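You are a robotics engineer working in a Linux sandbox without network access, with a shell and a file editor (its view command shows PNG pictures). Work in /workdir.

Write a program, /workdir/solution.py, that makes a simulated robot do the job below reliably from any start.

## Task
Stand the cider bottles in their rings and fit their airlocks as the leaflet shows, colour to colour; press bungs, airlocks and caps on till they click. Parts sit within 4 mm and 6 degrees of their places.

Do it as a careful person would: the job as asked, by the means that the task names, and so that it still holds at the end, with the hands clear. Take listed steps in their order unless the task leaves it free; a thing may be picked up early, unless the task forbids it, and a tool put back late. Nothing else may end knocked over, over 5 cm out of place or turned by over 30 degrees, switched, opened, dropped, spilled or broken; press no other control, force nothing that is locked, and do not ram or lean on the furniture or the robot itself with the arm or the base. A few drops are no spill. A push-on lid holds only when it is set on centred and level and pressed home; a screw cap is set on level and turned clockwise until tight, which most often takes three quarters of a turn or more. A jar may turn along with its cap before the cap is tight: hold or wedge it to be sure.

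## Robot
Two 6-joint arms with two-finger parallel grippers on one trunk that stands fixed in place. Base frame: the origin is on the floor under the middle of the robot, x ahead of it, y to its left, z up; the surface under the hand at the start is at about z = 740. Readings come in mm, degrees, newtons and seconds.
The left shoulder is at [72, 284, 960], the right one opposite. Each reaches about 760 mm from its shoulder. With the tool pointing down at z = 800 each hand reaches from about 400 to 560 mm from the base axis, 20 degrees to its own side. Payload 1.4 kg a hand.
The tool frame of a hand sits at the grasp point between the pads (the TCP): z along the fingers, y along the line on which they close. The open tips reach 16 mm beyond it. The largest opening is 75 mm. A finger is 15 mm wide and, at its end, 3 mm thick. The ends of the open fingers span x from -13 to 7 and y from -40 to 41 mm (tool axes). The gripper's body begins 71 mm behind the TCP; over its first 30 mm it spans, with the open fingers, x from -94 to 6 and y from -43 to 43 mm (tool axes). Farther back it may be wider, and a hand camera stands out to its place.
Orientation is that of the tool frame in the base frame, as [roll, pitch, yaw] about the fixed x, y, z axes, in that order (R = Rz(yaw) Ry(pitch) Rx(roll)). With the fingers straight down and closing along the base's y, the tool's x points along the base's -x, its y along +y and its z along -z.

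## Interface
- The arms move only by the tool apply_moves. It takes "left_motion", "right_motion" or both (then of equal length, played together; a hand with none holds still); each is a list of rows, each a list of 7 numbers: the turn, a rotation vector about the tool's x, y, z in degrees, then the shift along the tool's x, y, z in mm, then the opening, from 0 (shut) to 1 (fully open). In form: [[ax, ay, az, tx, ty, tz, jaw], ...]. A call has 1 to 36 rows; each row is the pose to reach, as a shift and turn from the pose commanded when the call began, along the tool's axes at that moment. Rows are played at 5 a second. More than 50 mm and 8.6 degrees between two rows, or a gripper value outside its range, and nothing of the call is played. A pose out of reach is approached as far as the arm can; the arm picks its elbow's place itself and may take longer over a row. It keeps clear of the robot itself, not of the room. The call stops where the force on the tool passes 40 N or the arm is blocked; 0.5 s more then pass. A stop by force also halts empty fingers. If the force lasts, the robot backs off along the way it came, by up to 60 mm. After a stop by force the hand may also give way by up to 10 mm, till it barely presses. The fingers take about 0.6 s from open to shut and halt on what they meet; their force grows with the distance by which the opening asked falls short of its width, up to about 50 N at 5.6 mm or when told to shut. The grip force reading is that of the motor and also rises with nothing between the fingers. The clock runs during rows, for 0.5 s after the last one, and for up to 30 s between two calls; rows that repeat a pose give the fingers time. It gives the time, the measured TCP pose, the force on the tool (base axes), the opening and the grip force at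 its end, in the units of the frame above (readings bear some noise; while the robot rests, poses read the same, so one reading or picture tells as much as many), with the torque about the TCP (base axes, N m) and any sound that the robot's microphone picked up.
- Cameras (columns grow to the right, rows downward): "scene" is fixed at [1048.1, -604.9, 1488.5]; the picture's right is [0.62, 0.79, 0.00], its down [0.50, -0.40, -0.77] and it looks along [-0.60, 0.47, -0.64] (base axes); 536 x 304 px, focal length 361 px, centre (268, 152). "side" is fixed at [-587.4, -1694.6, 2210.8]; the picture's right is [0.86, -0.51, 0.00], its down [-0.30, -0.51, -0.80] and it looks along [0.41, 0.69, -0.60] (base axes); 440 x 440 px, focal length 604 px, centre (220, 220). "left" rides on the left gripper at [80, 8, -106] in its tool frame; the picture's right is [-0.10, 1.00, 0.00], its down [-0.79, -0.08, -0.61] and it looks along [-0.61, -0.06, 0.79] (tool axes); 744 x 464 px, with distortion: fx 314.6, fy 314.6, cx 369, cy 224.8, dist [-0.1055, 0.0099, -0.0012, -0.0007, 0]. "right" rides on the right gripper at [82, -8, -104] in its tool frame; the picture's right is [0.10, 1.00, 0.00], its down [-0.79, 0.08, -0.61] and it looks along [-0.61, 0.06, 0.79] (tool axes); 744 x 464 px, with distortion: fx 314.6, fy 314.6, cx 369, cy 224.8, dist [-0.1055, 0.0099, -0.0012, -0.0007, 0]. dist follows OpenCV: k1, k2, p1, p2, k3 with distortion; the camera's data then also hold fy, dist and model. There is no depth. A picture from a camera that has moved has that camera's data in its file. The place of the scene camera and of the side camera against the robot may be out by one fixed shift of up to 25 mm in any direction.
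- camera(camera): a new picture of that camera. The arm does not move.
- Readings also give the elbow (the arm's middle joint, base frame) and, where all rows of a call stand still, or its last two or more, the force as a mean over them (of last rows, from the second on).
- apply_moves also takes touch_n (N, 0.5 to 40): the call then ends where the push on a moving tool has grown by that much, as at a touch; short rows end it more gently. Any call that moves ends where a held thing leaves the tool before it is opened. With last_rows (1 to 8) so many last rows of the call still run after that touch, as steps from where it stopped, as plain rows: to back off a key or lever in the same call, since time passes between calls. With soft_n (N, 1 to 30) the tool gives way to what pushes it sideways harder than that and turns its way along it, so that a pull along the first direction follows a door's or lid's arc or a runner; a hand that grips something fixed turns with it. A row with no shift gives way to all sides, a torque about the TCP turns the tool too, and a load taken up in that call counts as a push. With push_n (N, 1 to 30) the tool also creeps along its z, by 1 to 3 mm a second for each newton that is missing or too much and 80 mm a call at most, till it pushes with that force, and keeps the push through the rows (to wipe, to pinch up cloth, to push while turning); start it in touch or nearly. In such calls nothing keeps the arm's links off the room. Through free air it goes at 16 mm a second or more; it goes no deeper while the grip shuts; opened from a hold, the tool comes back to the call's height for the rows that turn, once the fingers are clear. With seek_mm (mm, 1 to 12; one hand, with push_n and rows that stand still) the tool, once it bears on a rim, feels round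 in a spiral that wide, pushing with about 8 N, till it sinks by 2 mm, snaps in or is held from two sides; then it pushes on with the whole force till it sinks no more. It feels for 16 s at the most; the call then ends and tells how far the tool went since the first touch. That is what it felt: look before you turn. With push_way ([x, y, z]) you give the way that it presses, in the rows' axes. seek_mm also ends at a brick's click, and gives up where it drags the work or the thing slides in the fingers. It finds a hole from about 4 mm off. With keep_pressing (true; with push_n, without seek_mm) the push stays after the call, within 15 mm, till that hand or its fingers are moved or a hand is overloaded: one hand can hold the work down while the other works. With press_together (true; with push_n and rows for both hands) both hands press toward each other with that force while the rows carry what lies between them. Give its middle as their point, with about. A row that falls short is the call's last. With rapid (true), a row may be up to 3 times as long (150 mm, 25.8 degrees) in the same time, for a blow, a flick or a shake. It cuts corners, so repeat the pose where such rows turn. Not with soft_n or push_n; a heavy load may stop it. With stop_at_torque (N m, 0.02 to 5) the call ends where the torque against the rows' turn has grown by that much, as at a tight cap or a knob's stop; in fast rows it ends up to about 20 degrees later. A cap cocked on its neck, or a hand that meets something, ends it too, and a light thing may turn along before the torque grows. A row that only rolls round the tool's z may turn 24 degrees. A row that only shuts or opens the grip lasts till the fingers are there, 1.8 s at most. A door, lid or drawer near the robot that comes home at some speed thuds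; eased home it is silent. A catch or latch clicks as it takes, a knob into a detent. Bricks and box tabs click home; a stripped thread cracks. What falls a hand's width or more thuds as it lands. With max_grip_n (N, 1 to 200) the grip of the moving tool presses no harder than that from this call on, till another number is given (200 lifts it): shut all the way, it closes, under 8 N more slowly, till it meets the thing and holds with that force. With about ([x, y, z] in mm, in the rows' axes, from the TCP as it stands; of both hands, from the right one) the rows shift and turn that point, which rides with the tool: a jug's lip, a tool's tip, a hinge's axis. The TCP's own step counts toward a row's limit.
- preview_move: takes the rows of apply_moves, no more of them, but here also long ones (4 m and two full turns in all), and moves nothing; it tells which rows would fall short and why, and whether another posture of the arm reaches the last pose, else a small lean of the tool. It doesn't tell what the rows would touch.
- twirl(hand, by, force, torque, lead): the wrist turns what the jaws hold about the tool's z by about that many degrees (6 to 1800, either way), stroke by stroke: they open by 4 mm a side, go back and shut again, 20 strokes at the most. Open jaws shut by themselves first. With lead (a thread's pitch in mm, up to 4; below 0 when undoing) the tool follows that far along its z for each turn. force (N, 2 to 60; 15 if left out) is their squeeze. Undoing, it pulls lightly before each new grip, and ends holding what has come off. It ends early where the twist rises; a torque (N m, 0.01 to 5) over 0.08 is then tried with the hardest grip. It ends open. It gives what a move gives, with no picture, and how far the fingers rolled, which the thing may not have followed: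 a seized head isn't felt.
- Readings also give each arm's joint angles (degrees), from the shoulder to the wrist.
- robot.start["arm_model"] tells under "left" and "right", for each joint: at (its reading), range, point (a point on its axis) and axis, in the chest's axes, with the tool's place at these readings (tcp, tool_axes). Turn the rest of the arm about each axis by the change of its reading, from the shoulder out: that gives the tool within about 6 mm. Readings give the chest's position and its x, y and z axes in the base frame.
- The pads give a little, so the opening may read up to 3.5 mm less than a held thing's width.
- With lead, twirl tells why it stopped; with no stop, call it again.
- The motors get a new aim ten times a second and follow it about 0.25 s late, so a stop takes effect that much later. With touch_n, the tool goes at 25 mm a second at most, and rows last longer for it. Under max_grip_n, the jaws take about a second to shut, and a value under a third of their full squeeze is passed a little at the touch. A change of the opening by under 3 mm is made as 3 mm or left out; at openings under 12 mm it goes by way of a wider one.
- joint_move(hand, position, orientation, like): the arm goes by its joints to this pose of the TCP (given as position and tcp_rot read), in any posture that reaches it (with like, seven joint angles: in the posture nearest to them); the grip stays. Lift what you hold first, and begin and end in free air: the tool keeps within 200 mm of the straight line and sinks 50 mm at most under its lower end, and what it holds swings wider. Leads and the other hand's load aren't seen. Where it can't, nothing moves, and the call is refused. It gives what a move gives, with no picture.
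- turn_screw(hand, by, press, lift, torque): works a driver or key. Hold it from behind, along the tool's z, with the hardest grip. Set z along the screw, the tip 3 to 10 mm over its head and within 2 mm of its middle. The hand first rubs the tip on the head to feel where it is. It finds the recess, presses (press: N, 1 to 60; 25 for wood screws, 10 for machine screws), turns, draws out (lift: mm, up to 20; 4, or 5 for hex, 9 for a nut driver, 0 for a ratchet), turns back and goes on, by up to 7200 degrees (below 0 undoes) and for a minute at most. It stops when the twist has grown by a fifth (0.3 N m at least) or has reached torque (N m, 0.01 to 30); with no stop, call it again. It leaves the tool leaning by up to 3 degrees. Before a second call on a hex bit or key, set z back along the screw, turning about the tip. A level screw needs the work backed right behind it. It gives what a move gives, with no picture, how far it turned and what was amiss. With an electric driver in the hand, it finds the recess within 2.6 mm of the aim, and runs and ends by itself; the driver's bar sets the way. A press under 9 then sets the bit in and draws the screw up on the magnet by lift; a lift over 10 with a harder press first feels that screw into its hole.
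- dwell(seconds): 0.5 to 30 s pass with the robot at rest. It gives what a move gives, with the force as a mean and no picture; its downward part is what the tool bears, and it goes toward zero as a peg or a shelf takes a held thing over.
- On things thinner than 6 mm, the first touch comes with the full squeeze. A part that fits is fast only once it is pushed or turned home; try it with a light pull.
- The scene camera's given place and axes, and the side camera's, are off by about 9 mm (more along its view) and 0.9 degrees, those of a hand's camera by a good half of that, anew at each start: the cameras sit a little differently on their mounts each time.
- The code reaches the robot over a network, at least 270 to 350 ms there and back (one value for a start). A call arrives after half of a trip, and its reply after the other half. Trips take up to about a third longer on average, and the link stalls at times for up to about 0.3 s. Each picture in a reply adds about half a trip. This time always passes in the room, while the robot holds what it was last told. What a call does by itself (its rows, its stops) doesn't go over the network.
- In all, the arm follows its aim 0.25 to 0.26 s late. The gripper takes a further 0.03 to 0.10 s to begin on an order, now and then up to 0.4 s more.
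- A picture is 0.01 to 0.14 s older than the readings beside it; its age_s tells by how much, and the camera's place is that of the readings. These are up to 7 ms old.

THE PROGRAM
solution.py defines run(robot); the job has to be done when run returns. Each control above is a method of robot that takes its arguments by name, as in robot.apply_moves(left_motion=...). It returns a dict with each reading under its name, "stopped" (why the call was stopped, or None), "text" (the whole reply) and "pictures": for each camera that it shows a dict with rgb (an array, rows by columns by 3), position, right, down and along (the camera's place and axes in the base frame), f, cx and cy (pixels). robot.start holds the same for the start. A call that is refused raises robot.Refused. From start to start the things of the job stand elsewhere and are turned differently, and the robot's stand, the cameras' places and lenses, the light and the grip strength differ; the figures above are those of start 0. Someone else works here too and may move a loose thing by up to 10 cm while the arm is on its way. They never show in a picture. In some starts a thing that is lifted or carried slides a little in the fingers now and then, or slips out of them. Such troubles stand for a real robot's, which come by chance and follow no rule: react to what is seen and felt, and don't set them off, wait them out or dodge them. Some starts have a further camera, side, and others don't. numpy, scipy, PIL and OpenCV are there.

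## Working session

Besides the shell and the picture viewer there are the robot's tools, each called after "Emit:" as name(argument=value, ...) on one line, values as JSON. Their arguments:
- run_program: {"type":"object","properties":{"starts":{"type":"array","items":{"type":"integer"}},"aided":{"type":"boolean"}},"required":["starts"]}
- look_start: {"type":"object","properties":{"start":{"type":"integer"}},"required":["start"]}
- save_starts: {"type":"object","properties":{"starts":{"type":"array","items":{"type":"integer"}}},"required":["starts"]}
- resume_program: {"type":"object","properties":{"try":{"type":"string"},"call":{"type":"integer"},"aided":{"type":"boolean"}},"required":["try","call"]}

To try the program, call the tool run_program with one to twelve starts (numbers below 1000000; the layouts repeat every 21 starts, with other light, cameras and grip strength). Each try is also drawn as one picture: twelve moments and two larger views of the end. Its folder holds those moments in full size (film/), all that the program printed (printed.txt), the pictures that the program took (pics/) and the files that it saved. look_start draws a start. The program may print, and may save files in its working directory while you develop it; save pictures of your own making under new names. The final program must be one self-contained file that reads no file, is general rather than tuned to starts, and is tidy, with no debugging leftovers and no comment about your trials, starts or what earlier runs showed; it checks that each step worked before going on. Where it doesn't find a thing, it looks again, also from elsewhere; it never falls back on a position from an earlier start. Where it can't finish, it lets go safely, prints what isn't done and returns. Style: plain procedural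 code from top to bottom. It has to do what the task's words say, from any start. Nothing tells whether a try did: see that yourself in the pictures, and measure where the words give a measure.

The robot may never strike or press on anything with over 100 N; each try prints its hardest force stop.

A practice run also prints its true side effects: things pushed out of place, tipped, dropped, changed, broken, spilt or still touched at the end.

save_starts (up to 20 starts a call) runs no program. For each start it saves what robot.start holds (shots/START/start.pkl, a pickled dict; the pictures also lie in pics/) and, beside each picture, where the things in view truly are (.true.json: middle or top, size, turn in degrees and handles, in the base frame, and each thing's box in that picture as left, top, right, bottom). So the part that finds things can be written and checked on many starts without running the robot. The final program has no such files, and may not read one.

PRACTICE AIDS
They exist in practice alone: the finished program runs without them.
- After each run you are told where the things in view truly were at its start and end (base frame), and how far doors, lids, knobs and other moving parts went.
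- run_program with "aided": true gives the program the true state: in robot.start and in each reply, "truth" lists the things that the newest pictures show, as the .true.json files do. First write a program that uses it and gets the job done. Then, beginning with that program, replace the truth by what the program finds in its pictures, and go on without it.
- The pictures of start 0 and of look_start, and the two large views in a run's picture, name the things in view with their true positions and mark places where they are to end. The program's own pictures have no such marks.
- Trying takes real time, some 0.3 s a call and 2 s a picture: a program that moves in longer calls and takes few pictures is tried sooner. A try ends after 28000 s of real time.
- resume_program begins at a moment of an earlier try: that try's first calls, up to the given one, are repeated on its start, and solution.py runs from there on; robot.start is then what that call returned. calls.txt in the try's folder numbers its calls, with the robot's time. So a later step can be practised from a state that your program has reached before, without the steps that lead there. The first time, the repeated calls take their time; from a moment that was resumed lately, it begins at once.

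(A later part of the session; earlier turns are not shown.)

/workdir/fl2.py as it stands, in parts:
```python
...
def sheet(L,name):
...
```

Emit:
run_program(starts=[546159,903622,477050,531147,276376,238262,719289,847306,229886])

```text
start 546159: the program ran to its end; ended at 1520 s after 804 calls; force stops 0; side effects: none; picture: runs/047_start546159/film.png
truly, at the start (base frame, mm): red trial bottle middle [574.0, 340.0, 812.0], turned 86.0 degrees; airlock float middle [717.0, -146.0, 762.0], turned 38.0 degrees; green trial bottle middle [366.0, 151.0, 812.0], turned -94.0 degrees; airlock float middle [294.0, -199.0, 762.0], turned -13.0 degrees; blue trial bottle middle [342.0, 282.0, 812.0], turned -137.0 degrees; airlock float middle [463.0, -109.0, 762.0], turned -97.0 degrees; red bung middle [544.0, -436.0, 753.0], turned -117.0 degrees; red airlock middle [570.0, -104.0, 757.0], turned -97.0 degrees; red airlock cap middle [445.0, -227.0, 747.0], turned 168.0 degrees; green bung middle [764.0, -349.0, 753.0], turned -106.0 degrees; green airlock middle [726.0, -391.0, 757.0], turned 14.0 degrees; green airlock cap middle [627.0, -37.0, 747.0], turned 1.0 degrees; blue bung middle [487.0, -367.0, 753.0], turned -8.0 degrees; blue airlock middle [621.0, 68.0, 757.0], turned 118.0 degrees; blue airlock cap middle [387.0, -125.0, 747.0], turned -24.0 degrees; airlock rack middle [589.0, -213.0, 755.0], turned -89.0 degrees
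truly, at the end (base frame, mm): red trial bottle middle [499.0, 200.0, 832.0], turned 68.0 degrees; airlock float middle [500.0, 201.0, 959.0], turned 112.0 degrees; green trial bottle middle [500.0, 101.0, 832.0], turned -92.0 degrees; airlock float middle [502.0, 3.0, 959.0], turned 20.0 degrees; blue trial bottle middle [501.0, 1.0, 832.0], turned -167.0 degrees; airlock float middle [500.0, 101.0, 959.0], turned -95.0 degrees; red bung middle [499.0, 200.0, 906.0], turned -32.0 degrees; red airlock middle [499.0, 200.0, 944.0], turned 168.0 degrees; red airlock cap middle [499.0, 200.0, 983.0], turned -158.0 degrees; green bung middle [500.0, 101.0, 906.0], turned -47.0 degrees; green airlock middle [500.0, 101.0, 944.0], turned 140.0 degrees; green airlock cap middle [500.0, 101.0, 983.0], turned 26.0 degrees; blue bung middle [501.0, 1.0, 906.0], turned 35.0 degrees; blue airlock middle [501.0, 1.0, 944.0], turned 113.0 degrees; blue airlock cap middle [501.0, 1.0, 983.0], turned -5.0 degrees
green cap: it does not go in
All three bottles are fitted.

start 903622: the program ran to its end; ended at 1319 s after 664 calls; force stops 0; side effects: none; picture: runs/047_start903622/film.png
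truly, at the start (base frame, mm): red trial bottle middle [390.0, 376.0, 812.0], turned -118.0 degrees; airlock float middle [707.0, -4.0, 762.0], turned -167.0 degrees; green trial bottle middle [745.0, 402.0, 812.0], turned -91.0 degrees; airlock float middle [593.0, 29.0, 762.0], turned 72.0 degrees; blue trial bottle middle [653.0, 155.0, 812.0], turned -23.0 degrees; airlock float middle [541.0, -466.0, 762.0], turned 99.0 degrees; red bung middle [312.0, -196.0, 753.0], turned -140.0 degrees; red airlock middle [461.0, -353.0, 757.0], turned 8.0 degrees; red airlock cap middle [393.0, -135.0, 747.0], turned 20.0 degrees; green bung middle [458.0, -161.0, 753.0], turned -125.0 degrees; green airlock middle [689.0, -276.0, 757.0], turned -145.0 degrees; green airlock cap middle [389.0, -361.0, 747.0], turned -111.0 degrees; blue bung middle [491.0, -293.0, 753.0], turned 2.0 degrees; blue airlock middle [703.0, -186.0, 757.0], turned 23.0 degrees; blue airlock cap middle [324.0, -2.0, 747.0], turned 42.0 degrees
truly, at the end (base frame, mm): red trial bottle middle [500.0, 198.0, 832.0], turned -145.0 degrees; airlock float middle [502.0, 199.0, 959.0], turned -117.0 degrees; green trial bottle middle [499.0, 101.0, 832.0], turned -125.0 degrees; airlock float middle [498.0, 101.0, 959.0], turned 51.0 degrees; blue trial bottle middle [500.0, 1.0, 832.0], turned -49.0 degrees; airlock float middle [503.0, 0.0, 959.0], turned 103.0 degrees; red bung middle [500.0, 198.0, 906.0], turned -89.0 degrees; red airlock middle [500.0, 198.0, 944.0], turned 39.0 degrees; red airlock cap middle [500.0, 198.0, 983.0], turned 60.0 degrees; green bung middle [499.0, 101.0, 906.0], turned -100.0 degrees; green airlock middle [499.0, 101.0, 944.0], turned -176.0 degrees; green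 airlock cap middle [499.0, 101.0, 983.0], turned -58.0 degrees; blue bung middle [500.0, 1.0, 906.0], turned 36.0 degrees; blue airlock middle [500.0, 1.0, 944.0], turned 178.0 degrees; blue airlock cap middle [500.0, 1.0, 983.0], turned 59.0 degrees
All three bottles are fitted.

start 477050: the program ran to its end; ended at 1235 s after 646 calls; force stops 0; side effects: none; picture: runs/047_start477050/film.png
truly, at the start (base frame, mm): red trial bottle middle [368.0, 550.0, 812.0], turned 108.0 degrees; airlock float middle [358.0, 218.0, 762.0], turned 39.0 degrees; green trial bottle middle [354.0, 387.0, 812.0], turned -4.0 degrees; airlock float middle [605.0, 234.0, 762.0], turned 9.0 degrees; blue trial bottle middle [604.0, 587.0, 812.0], turned -83.0 degrees; airlock float middle [438.0, -203.0, 762.0], turned -47.0 degrees; red bung middle [683.0, -26.0, 753.0], turned 3.0 degrees; red airlock middle [684.0, 112.0, 757.0], turned -55.0 degrees; red airlock cap middle [298.0, 132.0, 747.0], turned -91.0 degrees; green bung middle [529.0, -97.0, 753.0], turned -172.0 degrees; green airlock middle [473.0, 3.0, 757.0], turned 82.0 degrees; green airlock cap middle [387.0, 12.0, 747.0], turned 8.0 degrees; blue bung middle [445.0, -88.0, 753.0], turned -100.0 degrees; blue airlock middle [298.0, 134.0, 771.0], turned -143.0 degrees; blue airlock cap middle [681.0, 290.0, 747.0], turned -100.0 degrees
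truly, at the end (base frame, mm): red trial bottle middle [499.0, 399.0, 832.0], turned 81.0 degrees; airlock float middle [498.0, 302.0, 959.0], turned 55.0 degrees; green trial bottle middle [499.0, 300.0, 832.0], turned -21.0 degrees; airlock float middle [497.0, 200.0, 959.0], turned -107.0 degrees; blue trial bottle middle [499.0, 200.0, 832.0], turned -124.0 degrees; airlock float middle [498.0, 400.0, 959.0], turned 20.0 degrees; red bung middle [499.0, 399.0, 906.0], turned 35.0 degrees; red airlock middle [499.0, 399.0, 944.0], turned -78.0 degrees; red airlock cap middle [499.0, 399.0, 983.0], turned -29.0 degrees; green bung middle [499.0, 300.0, 906.0], turned -133.0 degrees; green airlock middle [499.0, 300.0, 944.0], turned -170.0 degrees; green airlock cap middle [499.0, 300.0, 983.0], turned 51.0 degrees; blue bung middle [499.0, 200.0, 906.0], turned -88.0 degrees; blue airlock middle [499.0, 200.0, 944.0], turned 157.0 degrees; blue airlock cap middle [499.0, 200.0, 983.0], turned -111.0 degrees
red airlock: it slipped from the fingers
white float: the arm is off its course
white float: the arm is off its course
All three bottles are fitted.

start 531147: the program ran to its end; ended at 1939 s after 832 calls; force stops 0; side effects: none; picture: runs/047_start531147/film.png
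truly, at the start (base frame, mm): red trial bottle middle [386.0, 257.0, 812.0], turned -85.0 degrees; airlock float middle [710.0, -216.0, 762.0], turned -72.0 degrees; green trial bottle middle [644.0, -39.0, 812.0], turned -142.0 degrees; airlock float middle [437.0, -245.0, 762.0], turned -77.0 degrees; blue trial bottle middle [624.0, 81.0, 812.0], turned -90.0 degrees; airlock float middle [697.0, -117.0, 762.0], turned -122.0 degrees; red bung middle [720.0, -417.0, 753.0], turned -53.0 degrees; red airlock middle [590.0, -154.0, 757.0], turned -4.0 degrees; red airlock cap middle [329.0, -166.0, 747.0], turned -23.0 degrees; green bung middle [652.0, -175.0, 753.0], turned -172.0 degrees; green airlock middle [536.0, -448.0, 757.0], turned 6.0 degrees; green airlock cap middle [492.0, -462.0, 747.0], turned -111.0 degrees; blue bung middle [418.0, -416.0, 753.0], turned -42.0 degrees; blue airlock middle [415.0, -548.0, 757.0], turned 32.0 degrees; blue airlock cap middle [379.0, -92.0, 747.0], turned -53.0 degrees; airlock rack middle [610.0, -350.0, 755.0], turned -90.0 degrees
truly, at the end (base frame, mm): red trial bottle middle [500.0, 49.0, 832.0], turned -106.0 degrees; airlock float middle [710.0, -216.0, 762.0], turned -72.0 degrees; green trial bottle middle [499.0, -50.0, 832.0], turned -136.0 degrees; airlock float middle [500.0, -50.0, 959.0], turned -59.0 degrees; blue trial bottle middle [499.0, -149.0, 832.0], turned -105.0 degrees; airlock float middle [500.0, 50.0, 959.0], turned -129.0 degrees; red bung middle [500.0, 49.0, 906.0], turned -4.0 degrees; red airlock middle [500.0, 49.0, 944.0], turned -125.0 degrees; red airlock cap middle [329.0, -166.0, 747.0], turned -23.0 degrees; green bung middle [499.0, -50.0, 906.0], turned -166.0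 degrees; green airlock middle [499.0, -50.0, 944.0], turned -93.0 degrees; green airlock cap middle [492.0, -462.0, 747.0], turned -111.0 degrees; blue bung middle [499.0, -149.0, 906.0], turned -3.0 degrees; blue airlock middle [499.0, -149.0, 944.0], turned -153.0 degrees; blue airlock cap middle [379.0, -92.0, 747.0], turned -53.0 degrees
white float: not found
white float: no hand can get at it
white float: not found
white float: not found
white float: not found
Not fitted: red cap, green cap, blue cap, white float

start 276376: the program ran to its end; ended at 1304 s after 691 calls; force stops 0; side effects: none; picture: runs/047_start276376/film.png
truly, at the start (base frame, mm): red trial bottle middle [442.0, 427.0, 812.0], turned 153.0 degrees; airlock float middle [692.0, -71.0, 762.0], turned 22.0 degrees; green trial bottle middle [447.0, 700.0, 812.0], turned -86.0 degrees; airlock float middle [597.0, -316.0, 762.0], turned -48.0 degrees; blue trial bottle middle [588.0, 497.0, 812.0], turned 20.0 degrees; airlock float middle [394.0, -209.0, 762.0], turned 3.0 degrees; red bung middle [550.0, -241.0, 753.0], turned 40.0 degrees; red airlock middle [374.0, 156.0, 757.0], turned -14.0 degrees; red airlock cap middle [355.0, 200.0, 747.0], turned -41.0 degrees; green bung middle [495.0, -140.0, 753.0], turned 67.0 degrees; green airlock middle [645.0, 349.0, 757.0], turned -103.0 degrees; green airlock cap middle [649.0, 93.0, 747.0], turned -45.0 degrees; blue bung middle [321.0, -114.0, 753.0], turned 159.0 degrees; blue airlock middle [660.0, 163.0, 757.0], turned -173.0 degrees; blue airlock cap middle [617.0, 250.0, 747.0], turned 74.0 degrees; airlock rack middle [610.0, -100.0, 755.0], turned -90.0 degrees
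truly, at the end (base frame, mm): red trial bottle middle [500.0, 299.0, 832.0], turned 136.0 degrees; airlock float middle [501.0, 300.0, 959.0], turned 101.0 degrees; green trial bottle middle [501.0, 199.0, 832.0], turned -147.0 degrees; airlock float middle [500.0, 199.0, 959.0], turned 11.0 degrees; blue trial bottle middle [498.0, 101.0, 832.0], turned -25.0 degrees; airlock float middle [500.0, 100.0, 959.0], turned 17.0 degrees; red bung middle [500.0, 299.0, 906.0], turned 110.0 degrees; red airlock middle [500.0, 299.0, 944.0], turned -170.0 degrees; red airlock cap middle [500.0, 299.0, 983.0], turned -23.0 degrees; green bung middle [501.0, 199.0, 906.0], turned 100.0 degrees; green airlock middle [501.0, 199.0, 944.0], turned -85.0 degrees; green airlock cap middle [501.0, 199.0, 983.0], turned -29.0 degrees; blue bung middle [498.0, 101.0, 906.0], turned -178.0 degrees; blue airlock middle [498.0, 101.0, 944.0], turned 126.0 degrees; blue airlock cap middle [498.0, 101.0, 983.0], turned 55.0 degrees
All three bottles are fitted.

start 238262: the program ran to its end; ended at 1265 s after 675 calls; force stops 0; side effects: none; picture: runs/047_start238262/film.png
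truly, at the start (base frame, mm): red trial bottle middle [336.0, 601.0, 812.0], turned -147.0 degrees; airlock float middle [589.0, 341.0, 762.0], turned -104.0 degrees; green trial bottle middle [341.0, 416.0, 812.0], turned 172.0 degrees; airlock float middle [657.0, 234.0, 762.0], turned 175.0 degrees; blue trial bottle middle [533.0, 605.0, 812.0], turned 163.0 degrees; airlock float middle [611.0, 180.0, 762.0], turned 178.0 degrees; red bung middle [371.0, -103.0, 753.0], turned -57.0 degrees; red airlock middle [652.0, -193.0, 757.0], turned -106.0 degrees; red airlock cap middle [553.0, -139.0, 747.0], turned -11.0 degrees; green bung middle [704.0, 79.0, 753.0], turned 66.0 degrees; green airlock middle [390.0, 129.0, 757.0], turned 32.0 degrees; green airlock cap middle [275.0, 57.0, 747.0], turned 32.0 degrees; blue bung middle [471.0, -232.0, 753.0], turned 153.0 degrees; blue airlock middle [470.0, -45.0, 757.0], turned 46.0 degrees; blue airlock cap middle [676.0, 171.0, 747.0], turned 6.0 degrees; airlock rack middle [610.0, 0.0, 755.0], turned -90.0 degrees
truly, at the end (base frame, mm): red trial bottle middle [499.0, 400.0, 832.0], turned 178.0 degrees; airlock float middle [502.0, 297.0, 959.0], turned -133.0 degrees; green trial bottle middle [502.0, 299.0, 832.0], turned 149.0 degrees; airlock float middle [498.0, 401.0, 959.0], turned -165.0 degrees; blue trial bottle middle [500.0, 199.0, 832.0], turned 117.0 degrees; airlock float middle [501.0, 197.0, 959.0], turned 87.0 degrees; red bung middle [499.0, 400.0, 906.0], turned 5.0 degrees; red airlock middle [499.0, 400.0, 944.0], turned -153.0 degrees; red airlock cap middle [499.0, 400.0, 983.0], turned 45.0 degrees; green bung middle [502.0, 299.0, 906.0], turned 85.0 degrees; green airlock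 middle [502.0, 299.0, 944.0], turned -177.0 degrees; green airlock cap middle [502.0, 299.0, 983.0], turned 102.0 degrees; blue bung middle [500.0, 199.0, 906.0], turned 152.0 degrees; blue airlock middle [500.0, 199.0, 944.0], turned 74.0 degrees; blue airlock cap middle [500.0, 199.0, 983.0], turned -24.0 degrees
red airlock: it has moved
blue airlock: it slipped from the fingers
All three bottles are fitted.

start 719289: the program ran to its end; ended at 1321 s after 724 calls; force stops 0; side effects: none; picture: runs/047_start719289/film.png
truly, at the start (base frame, mm): red trial bottle middle [401.0, 384.0, 812.0], turned 25.0 degrees; airlock float middle [664.0, -67.0, 762.0], turned -143.0 degrees; green trial bottle middle [539.0, 309.0, 812.0], turned 108.0 degrees; airlock float middle [518.0, -112.0, 762.0], turned -142.0 degrees; blue trial bottle middle [390.0, 160.0, 812.0], turned -61.0 degrees; airlock float middle [276.0, -287.0, 762.0], turned -173.0 degrees; red bung middle [569.0, -361.0, 753.0], turned 17.0 degrees; red airlock middle [515.0, -422.0, 757.0], turned -15.0 degrees; red airlock cap middle [748.0, -91.0, 747.0], turned -9.0 degrees; green bung middle [464.0, -206.0, 753.0], turned 49.0 degrees; green airlock middle [587.0, 106.0, 757.0], turned -54.0 degrees; green airlock cap middle [589.0, -9.0, 747.0], turned 171.0 degrees; blue bung middle [630.0, -332.0, 753.0], turned 129.0 degrees; blue airlock middle [428.0, -434.0, 757.0], turned -48.0 degrees; blue airlock cap middle [378.0, -227.0, 747.0], turned -43.0 degrees; airlock rack middle [610.0, -200.0, 755.0], turned -90.0 degrees
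truly, at the end (base frame, mm): red trial bottle middle [500.0, 199.0, 832.0], turned -4.0 degrees; airlock float middle [501.0, 198.0, 959.0], turned -92.0 degrees; green trial bottle middle [501.0, 100.0, 832.0], turned 82.0 degrees; airlock float middle [500.0, 102.0, 959.0], turned -157.0 degrees; blue trial bottle middle [501.0, 1.0, 832.0], turned -81.0 degrees; airlock float middle [499.0, 0.0, 959.0], turned -157.0 degrees; red bung middle [500.0, 199.0, 906.0], turned 93.0 degrees; red airlock middle [500.0, 199.0, 944.0], turned 126.0 degrees; red airlock cap middle [500.0, 199.0, 983.0], turned 58.0 degrees; green bung middle [501.0, 100.0, 906.0], turned 79.0 degrees; green airlock middle [501.0, 100.0, 944.0], turned 165.0 degrees; green airlock cap middle [501.0, 100.0, 983.0], turned -139.0 degrees; blue bung middle [501.0, 1.0, 906.0], turned 162.0 degrees; blue airlock middle [501.0, 1.0, 944.0], turned -143.0 degrees; blue airlock cap middle [501.0, 1.0, 983.0], turned -22.0 degrees
All three bottles are fitted.

start 847306: the program ran to its end; ended at 5116 s after 1793 calls; force stops 0; side effects: none; picture: runs/047_start847306/film.png
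truly, at the start (base frame, mm): red trial bottle middle [348.0, 501.0, 812.0], turned 9.0 degrees; airlock float middle [498.0, -273.0, 762.0], turned -152.0 degrees; green trial bottle middle [624.0, 633.0, 812.0], turned -71.0 degrees; airlock float middle [566.0, -27.0, 762.0], turned -78.0 degrees; blue trial bottle middle [404.0, 318.0, 812.0], turned 80.0 degrees; airlock float middle [677.0, 190.0, 762.0], turned -31.0 degrees; red bung middle [536.0, -145.0, 753.0], turned 51.0 degrees; red airlock middle [344.0, 147.0, 757.0], turned -27.0 degrees; red airlock cap middle [602.0, 209.0, 747.0], turned 49.0 degrees; green bung middle [658.0, -212.0, 753.0], turned -32.0 degrees; green airlock middle [721.0, -47.0, 757.0], turned 86.0 degrees; green airlock cap middle [513.0, 52.0, 747.0], turned 76.0 degrees; blue bung middle [388.0, -103.0, 753.0], turned 89.0 degrees; blue airlock middle [424.0, -222.0, 757.0], turned -141.0 degrees; blue airlock cap middle [383.0, 95.0, 747.0], turned 146.0 degrees
truly, at the end (base frame, mm): red trial bottle middle [501.0, 401.0, 832.0], turned -14.0 degrees; airlock float middle [344.0, -33.0, 762.0], turned -112.0 degrees; green trial bottle middle [501.0, 301.0, 832.0], turned -52.0 degrees; airlock float middle [566.0, -27.0, 762.0], turned -78.0 degrees; blue trial bottle middle [501.0, 202.0, 832.0], turned 64.0 degrees; airlock float middle [677.0, 190.0, 762.0], turned -31.0 degrees; red bung middle [501.0, 401.0, 906.0], turned 91.0 degrees; red airlock middle [501.0, 401.0, 944.0], turned -150.0 degrees; red airlock cap middle [390.0, 205.0, 747.0], turned 42.0 degrees; green bung middle [501.0, 301.0, 906.0], turned 51.0 degrees; green airlock middle [501.0, 301.0, 944.0], turned 125.0 degrees; green airlock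 cap middle [513.0, 52.0, 747.0], turned 76.0 degrees; blue bung middle [501.0, 202.0, 906.0], turned 129.0 degrees; blue airlock middle [501.0, 202.0, 944.0], turned 168.0 degrees; blue airlock cap middle [383.0, 95.0, 747.0], turned 146.0 degrees
white float: it is not where it was
white float: it is not where it was
white float: it is not where it was
white float: it is not where it was
green airlock: something is in the way
green airlock: no free way
white float: it is not where it was
white float: it is not where it was
white float: it is not where it was
white float: it is not where it was
white float: it is not where it was
white float: it is not where it was
white float: it is not where it was
white float: it is not where it was
white float: it is not where it was
white float: it is not where it was
white float: it is not where it was
white float: it is not where it was
white float: it is not where it was
white float: it is not where it was
white float: it is not where it was
white float: it is not where it was
white float: it is not where it was
white float: it is not where it was
white float: it is not where it was
white float: it is not where it was
white float: it is not where it was
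white float: it is not where it was
Not fitted: red cap, green cap, blue cap, white float, white float, white float

start 229886: the program ran to its end; ended at 1292 s after 672 calls; force stops 0; side effects: none; picture: runs/047_start229886/film.png
truly, at the start (base frame, mm): red trial bottle middle [477.0, 330.0, 812.0], turned 156.0 degrees; airlock float middle [706.0, -69.0, 762.0], turned 98.0 degrees; green trial bottle middle [364.0, 179.0, 812.0], turned 60.0 degrees; airlock float middle [637.0, 36.0, 762.0], turned -93.0 degrees; blue trial bottle middle [616.0, 133.0, 812.0], turned -61.0 degrees; airlock float middle [279.0, -333.0, 762.0], turned 175.0 degrees; red bung middle [635.0, -102.0, 753.0], turned 169.0 degrees; red airlock middle [568.0, -406.0, 757.0], turned 13.0 degrees; red airlock cap middle [309.0, -57.0, 747.0], turned -40.0 degrees; green bung middle [681.0, -489.0, 753.0], turned -74.0 degrees; green airlock middle [447.0, -449.0, 757.0], turned 19.0 degrees; green airlock cap middle [367.0, -346.0, 747.0], turned -127.0 degrees; blue bung middle [490.0, -554.0, 753.0], turned 2.0 degrees; blue airlock middle [374.0, -353.0, 771.0], turned 130.0 degrees; blue airlock cap middle [350.0, 70.0, 747.0], turned 81.0 degrees
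truly, at the end (base frame, mm): red trial bottle middle [499.0, 100.0, 832.0], turned 127.0 degrees; airlock float middle [498.0, -100.0, 959.0], turned 83.0 degrees; green trial bottle middle [500.0, -2.0, 832.0], turned 36.0 degrees; airlock float middle [499.0, 99.0, 959.0], turned -43.0 degrees; blue trial bottle middle [499.0, -100.0, 832.0], turned -87.0 degrees; airlock float middle [499.0, -1.0, 959.0], turned -128.0 degrees; red bung middle [499.0, 100.0, 906.0], turned 173.0 degrees; red airlock middle [499.0, 100.0, 944.0], turned 140.0 degrees; red airlock cap middle [499.0, 100.0, 983.0], turned -9.0 degrees; green bung middle [500.0, -2.0, 906.0], turned -32.0 degrees; green airlock middle [500.0, -2.0, 944.0], turned 145.0 degrees; green airlock cap middle [500.0, -2.0, 983.0], turned -84.0 degrees; blue bung middle [499.0, -100.0, 906.0], turned 55.0 degrees; blue airlock middle [499.0, -100.0, 944.0], turned -152.0 degrees; blue airlock cap middle [499.0, -100.0, 983.0], turned 52.0 degrees
white float: no place to look from
white float: no place to look from
white float: no hand can get at it
white float: it lies badly in the fingers
All three bottles are fitted.
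```

```bash
cd /workdir && ls runs/047_start847306/pics | head -8; ls runs/047_start847306/pics | wc -l; python - <<'E'
import cv2,glob,util
ims=[];names=[]
for r in ('531147','847306','229886'):
    fs=sorted(glob.glob(f'runs/047_start{r}/pics/*.png'))
    fs=[f for f in fs if 'left' in f or 'right' in f]
    for f in (fs[7],fs[15]):
        ims.append(cv2.imread(f)[::-1,::-1,::-1]); names.append(r+f[-14:])
util.sheet(ims,'view/a.png',2,names)
E
```

```text
000_left.json
000_left.png
000_right.json
000_right.png
000_scene.json
000_scene.png
000_side.json
000_side.png
1166
```

View /workdir/view/a.png

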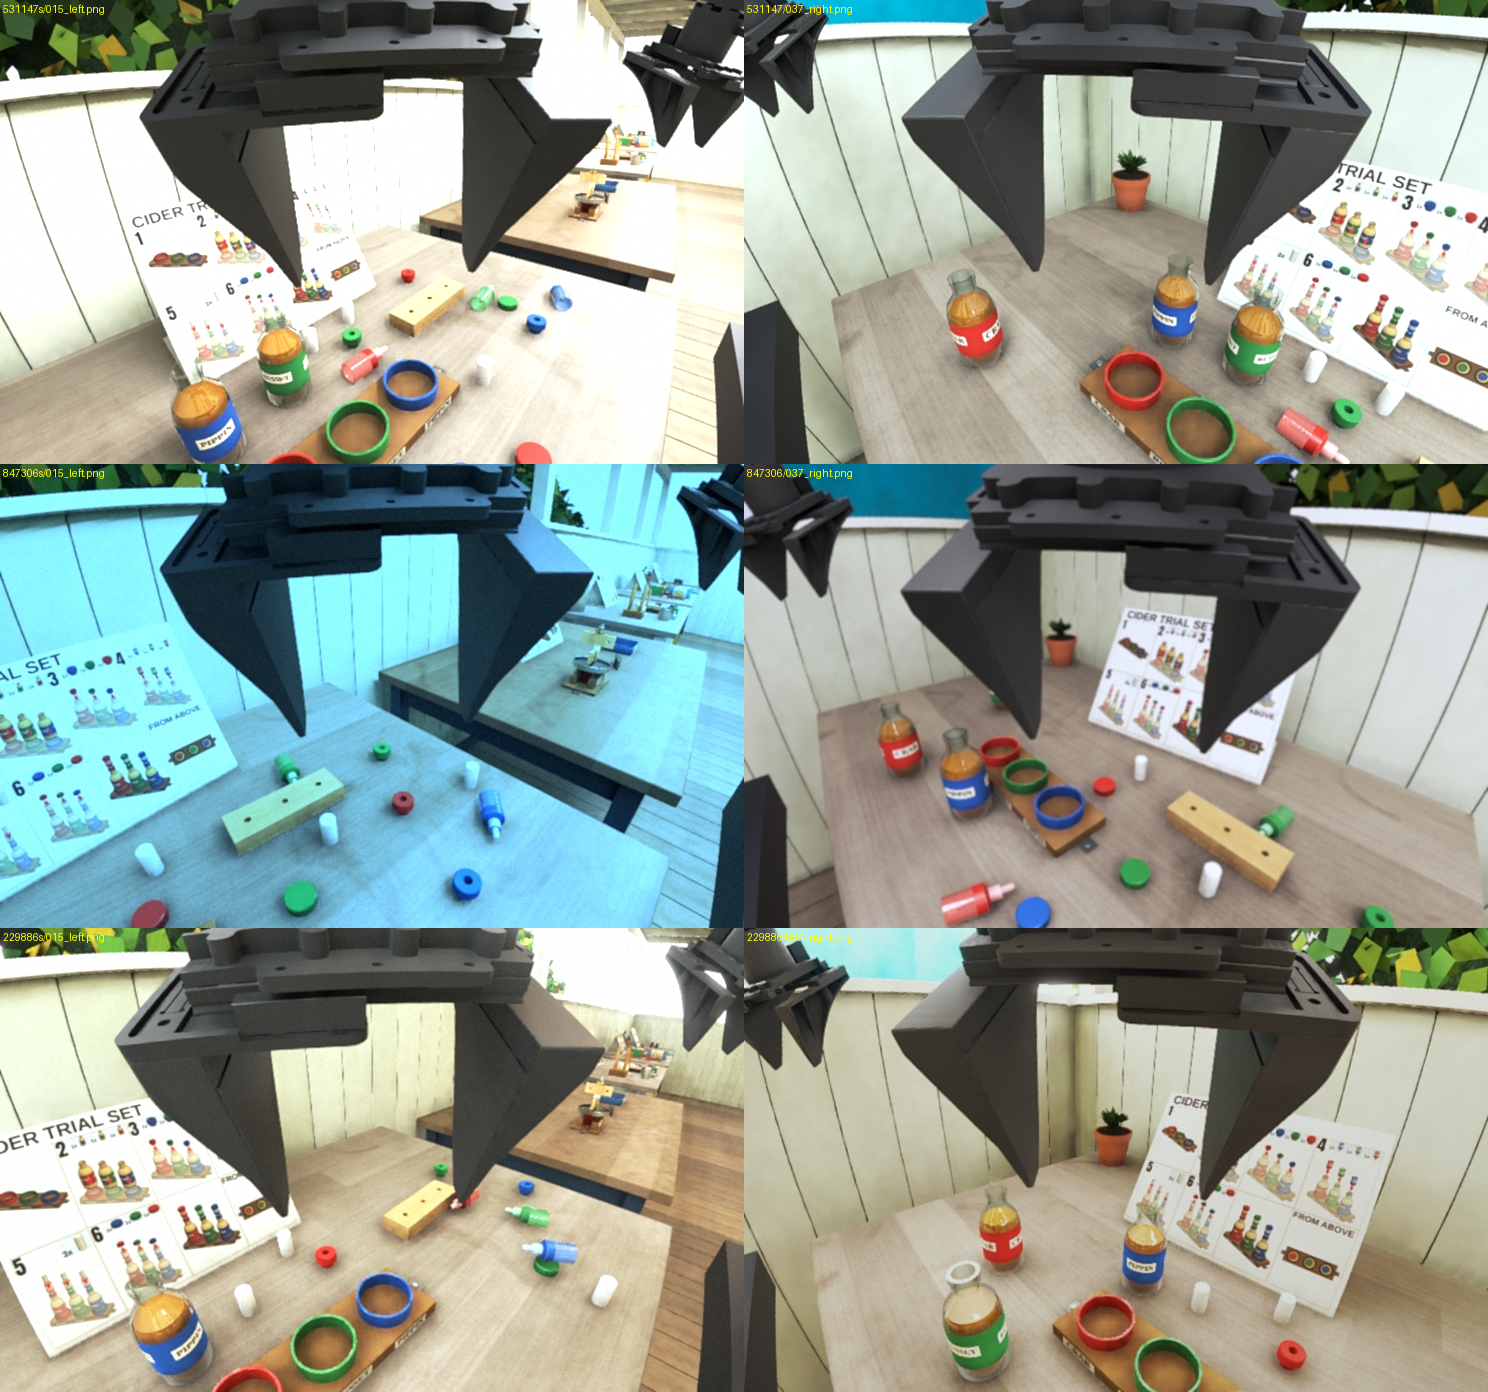

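```bash
cd /workdir && wc -l src/*.py && cat src/1_model.py
```

```text
   237 src/1_model.py
   501 src/2_see.py
   334 src/3_find.py
   494 src/4_plan.py
   268 src/5_move.py
   465 src/6_job.py
  2299 total
"""Stand the cider bottles in their rings and fit bungs, airlocks, floats and caps to them.

The hand cameras match outlines of known shapes; one Kalman filter keeps the poses of all things
together with the errors of both arms and cameras.  Units: mm, degrees, newtons; base frame.
"""
import cv2
import numpy as np

X, Y, Z = np.eye(3)
TABLE = 740.0
TRAY = TABLE + 20
COLOURS = ("red", "green", "blue")
HUES = (None, *COLOURS, "yellow", "white")
STEPS = ("bottle", "bung", "airlock", "float", "cap")


class Record:
    """A plain bundle of named values."""

    def __init__(self, **values):
        vars(self).update(values)


class Setback(Exception):
    """A step did not work; the message says how."""


world = Record()


# ---------------------------------------------------------------- geometry

def turn(vector):
    """Rotation matrix of a rotation vector."""
    return cv2.Rodrigues(np.radians(np.asarray(vector, float)))[0]


def angles(R):
    """Rotation vector of a rotation matrix."""
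    return np.degrees(cv2.Rodrigues(np.ascontiguousarray(R))[0].ravel())


def norm(v):
    return np.sqrt((v * v).sum(-1))


def unit(v):
    return v / (norm(v)[..., None] + 1e-12)


def heading(v):
    return np.degrees(np.arctan2(v[..., 1], v[..., 0]))


def level(angle):
    """Horizontal unit vector(s) with this heading."""
    a = np.radians(angle)
    return np.stack([np.cos(a), np.sin(a), 0 * a], -1)


def wrap(angle):
    return (angle + 180) % 360 - 180


def between(a, b):
    return np.degrees(np.arccos(np.clip(unit(a) @ unit(b), -1, 1)))


def aligning(a, b):
    """The least rotation that takes direction a to direction b."""
    return turn(unit(np.cross(a, b)) * between(a, b))


def compose(a, b):
    """Pose b, given in the frame of pose a, in a's parent frame; a pose is (position, rotation)."""
    return a[0] + a[1] @ b[0], a[1] @ b[1]


def invert(a):
    return -a[1].T @ a[0], a[1].T


def aimed(azimuth, tilt, bank=0.0):
    """Tool rotation(s): the fingers lean from straight down towards the azimuth; the jaws' line rises by the bank."""
    t, b = np.radians(tilt)[..., None], np.radians(bank)[..., None]
    ahead, left = level(azimuth), level(azimuth + 90)
    along = ahead * np.sin(t) + (left * np.sin(b) - Z * np.cos(b)) * np.cos(t)
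    across = left * np.cos(b) + Z * np.sin(b) + 0 * t
    return np.stack([np.cross(across, along), across, along], -1)


def is_standing(pose):
    return abs(pose[1][2, 2]) > 0.75


def leaning(yaw, lean):
    """Rotation of a thing that leans back so far that its foot swings towards this heading."""
    return turn(Z * yaw) @ turn(Y * -lean)


# ---------------------------------------------------------------- arm

LINKS = np.array([[20, 0, 0], [0, 0, 264], [-60, 0, 245], [0, 0, 74], [0, 0, 0], [44, 0, 166.3]])
AXES = np.array([Z, Y, Y, Y, X, Z])
# The elbow is kept so far from straight that it can't snap through to the other side.
LIMITS = np.array([[-140, -85, 26, -85, -85, -115], [140, 115, 170, 85, 85, 115]])
MASSES = ((1.4, 1, 0.5), (1.0, 2, 0.5), (0.45, 2, 1), (0.4, 3, 1), (0.9, 5, 0.4))  # kg, link, share of it
COMPLIANCE = np.array([0.15, 0.15, 0.16, 3.8, 3.8, 3.8])  # degrees per N m

# An arm's errors: joint offsets, passing joint play, sag per N m, shift and turn of its foot and of
# its camera, and the bias of edges in its pictures (px).
OFFSET, PLAY, SAG, FOOT, MOUNT = (slice(k, k + 6) for k in range(0, 30, 6))
BIAS, ERRORS = 30, 31
ERROR_MEAN = np.r_[0, 0.6, -1.3, 1.1, 0, 0, np.zeros(6), 0, 0.04, 0.06, 0.15, 0.4, 0,
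                   0.5, 0.5, -5, -0.15, -0.85, 0, np.zeros(7)]
ERROR_SIGMA = np.r_[0.6, 0.7, 1.0, 2.8, 1.5, 2.5, 0.16, 0.1, 0.1, 0.15, 0.2, 0.2, 0, 0.04, 0.07, 0.25, 0.4, 0.1,
                    3, 3, 3.5, 0.3, 0.45, 0, 5.5, 5.5, 5.5, 0.4, 0.4, 0.4, 0.25]
HOME = np.array([0, 20, 80, 80, 0, 0.0])  # the posture round which the read position is about right


def chain(arm, q):
    """Joint origins (then the TCP), joint axes and the tool's rotation at joint angles q."""
    points, axes, R = [arm.base], [], np.eye(3)
    for angle, axis, link in zip(q, AXES, LINKS):
        axes.append(R @ axis)
        R = R @ turn(axis * angle)
        points.append(points[-1] + R @ link)
    return np.array(points), np.array(axes), R


def forward(arm, q):
    points, _, R = chain(arm, q)
    return points[-1], R


def inverse(arm, p, R):
    """Joint angles for tool pose(s); out of reach, the elbow's angle falls below its limit."""
    wrist = p - R @ LINKS[5] - arm.base
    yaw = heading(wrist)
    ahead, left = (np.einsum("...i,...ij->...j", level(yaw + a), R) for a in (0, 90))
    bend = np.arcsin(np.clip(-left[..., 2], -1, 1))
    pitch = np.arctan2(ahead[..., 2], R[..., 2, 2]) % (2 * np.pi)
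    roll = np.arctan2(left[..., 0], left[..., 1])
    out = norm(wrist[..., :2]) - LINKS[0, 0] - LINKS[3, 2] * np.sin(pitch)
    up = wrist[..., 2] - LINKS[3, 2] * np.cos(pitch)
    upper, fore = norm(LINKS[1]), norm(LINKS[2])
    fold = np.arccos(np.clip((out ** 2 + up ** 2 - upper ** 2 - fore ** 2) / (2 * upper * fore), -1, 1))
    shoulder = np.arctan2(out, up) - np.arctan2(fore * np.sin(fold), upper + fore * np.cos(fold))
    elbow = fold - np.arctan2(LINKS[2, 0], LINKS[2, 2])
    return np.degrees(np.stack([np.radians(yaw), shoulder, elbow, pitch - shoulder - elbow, bend, roll], -1))


def jacobian(arm, q, point):
    """Shift of a point on the tool (mm) and its turn (degrees) for each degree of each joint."""
    points, axes, _ = chain(arm, q)
    return np.hstack([np.radians(np.cross(axes, point - points[:6])), axes]).T


def weight_torques(arm, q):
    points, axes, _ = chain(arm, q)
    torques = np.zeros(6)
    for mass, link, share in MASSES:
        centre = points[link] + share * (points[link + 1] - points[link])
        lever = centre - points[:link + 1]
        torques[:link + 1] += mass * 0.00981 * (lever[:, 0] * axes[:link + 1, 1] - lever[:, 1] * axes[:link + 1, 0])
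    return torques


def joint_error(arm, q):
    """How far the joints truly stand from their readings q."""
    return arm.errors[OFFSET] + arm.errors[PLAY] + arm.errors[SAG] * weight_torques(arm, q)


def true_pose(arm, q):
    return compose(foot_error(arm), forward(arm, q + joint_error(arm, q)))


def foot_error(arm):
    R = turn(arm.errors[FOOT][3:])
    return arm.base + arm.errors[FOOT][:3] - R @ arm.base, R


# ---------------------------------------------------------------- shapes

def lathe(*profile):
    """Corner points of a convex piece with these (height, radius) rings."""
    return np.concatenate([r * level(np.arange(0, 360, 10.0)) + h * Z for h, r in profile])


def block(xs, ys, zs):
    return np.array([[x, y, z] for x in xs for y in ys for z in zs], float)


# Convex pieces from the foot up, each with whether it bears the thing's colour.
PIECES = {
    "ring": [(lathe((0, 37.5), (20, 37.5)), True)],
    "bottle": [(lathe((0, 31), (25, 33)), False), (lathe((25, 33.1), (85, 33.1)), True),
               (lathe((85, 33.1), (100, 33), (122, 16)), False), (lathe((122, 16), (145, 17)), False)],
    "bung": [(lathe((0, 10.4), (3.3, 11.7), (12, 11.9)), True), (lathe((12, 17), (25.2, 17), (26, 16.2)), True)],
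    "airlock": [(lathe((0, 2.8), (4, 4.3), (16, 4.4)), True), (lathe((16.2, 8.4), (30, 8.4)), True),
                (lathe((30.2, 12), (34.4, 17.1), (47, 17), (82, 16.9)), True)],
    "float": [(lathe((0, 11.2), (42, 11.1), (44, 9.7)), True)],
    "cap": [(lathe((0, 19.9), (12.5, 20), (14, 18.7)), True)],
    "rack": [(block((-90, 90), (-30, 30), (0, 29.9)), False), (block((-90, 90), (-30, 30), (30,)), True)],
}
# Cylinders (radius, from, to) that enclose each round thing.
CYLINDERS = {
    "ring": [(38, 0, 22)], "bottle": [(33, 0, 108), (25, 108, 118), (17, 118, 145)],
    "bung": [(11.5, 0, 12), (17, 12, 26)], "airlock": [(4.5, 0, 16), (8.5, 16, 30), (17, 30, 82)],
    "float": [(11, 0, 44)], "cap": [(20, 0, 14)],
}
LENGTH = {kind: pieces[-1][2] for kind, pieces in CYLINDERS.items()}
RADIUS = {kind: max(piece[0] for piece in pieces) for kind, pieces in CYLINDERS.items()}
FALLEN = dict.fromkeys(STEPS, (90,)) | {"bung": (63, 90)}                    # leans of things on their side
SEAT = {"bottle": 0, "bung": 133, "airlock": 143, "float": 177, "cap": 216}  # height of each foot in a stack


def lowest(kind, R):
    """The height of a turned thing's lowest point over its foot."""
    return min((points @ R[2]).min() for points, _ in PIECES[kind])


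def resting(kind, spot, yaw, lean):
    """The pose in which a thing, leaning so, touches the ground with its middle over the spot."""
    R = leaning(yaw, lean)
    return spot - R[:, 2] * [1, 1, 0] * LENGTH.get(kind, 0) / 2 - Z * lowest(kind, R), R


# One finger in the tool frame, y from its pad: the outline near its tip, and its whole body.
FINGER_EDGE = np.array([[-25.9, 0, -10], [-6.15, 0, 14.8], [5.8, -0.2, 14], [5.8, 2.5, 14],
                        [5.8, 7.25, -12.7], [5.8, 16.55, -35]])
FINGER_BODY = np.vstack([FINGER_EDGE, block((6, -58), (0, 24), (-52, -70))])
PALM = block((6, -96), (-46, 46), (-68, -100))


def finger(points, width, side):
    return (points + Y * width / 2) * [1, side, 1]
```

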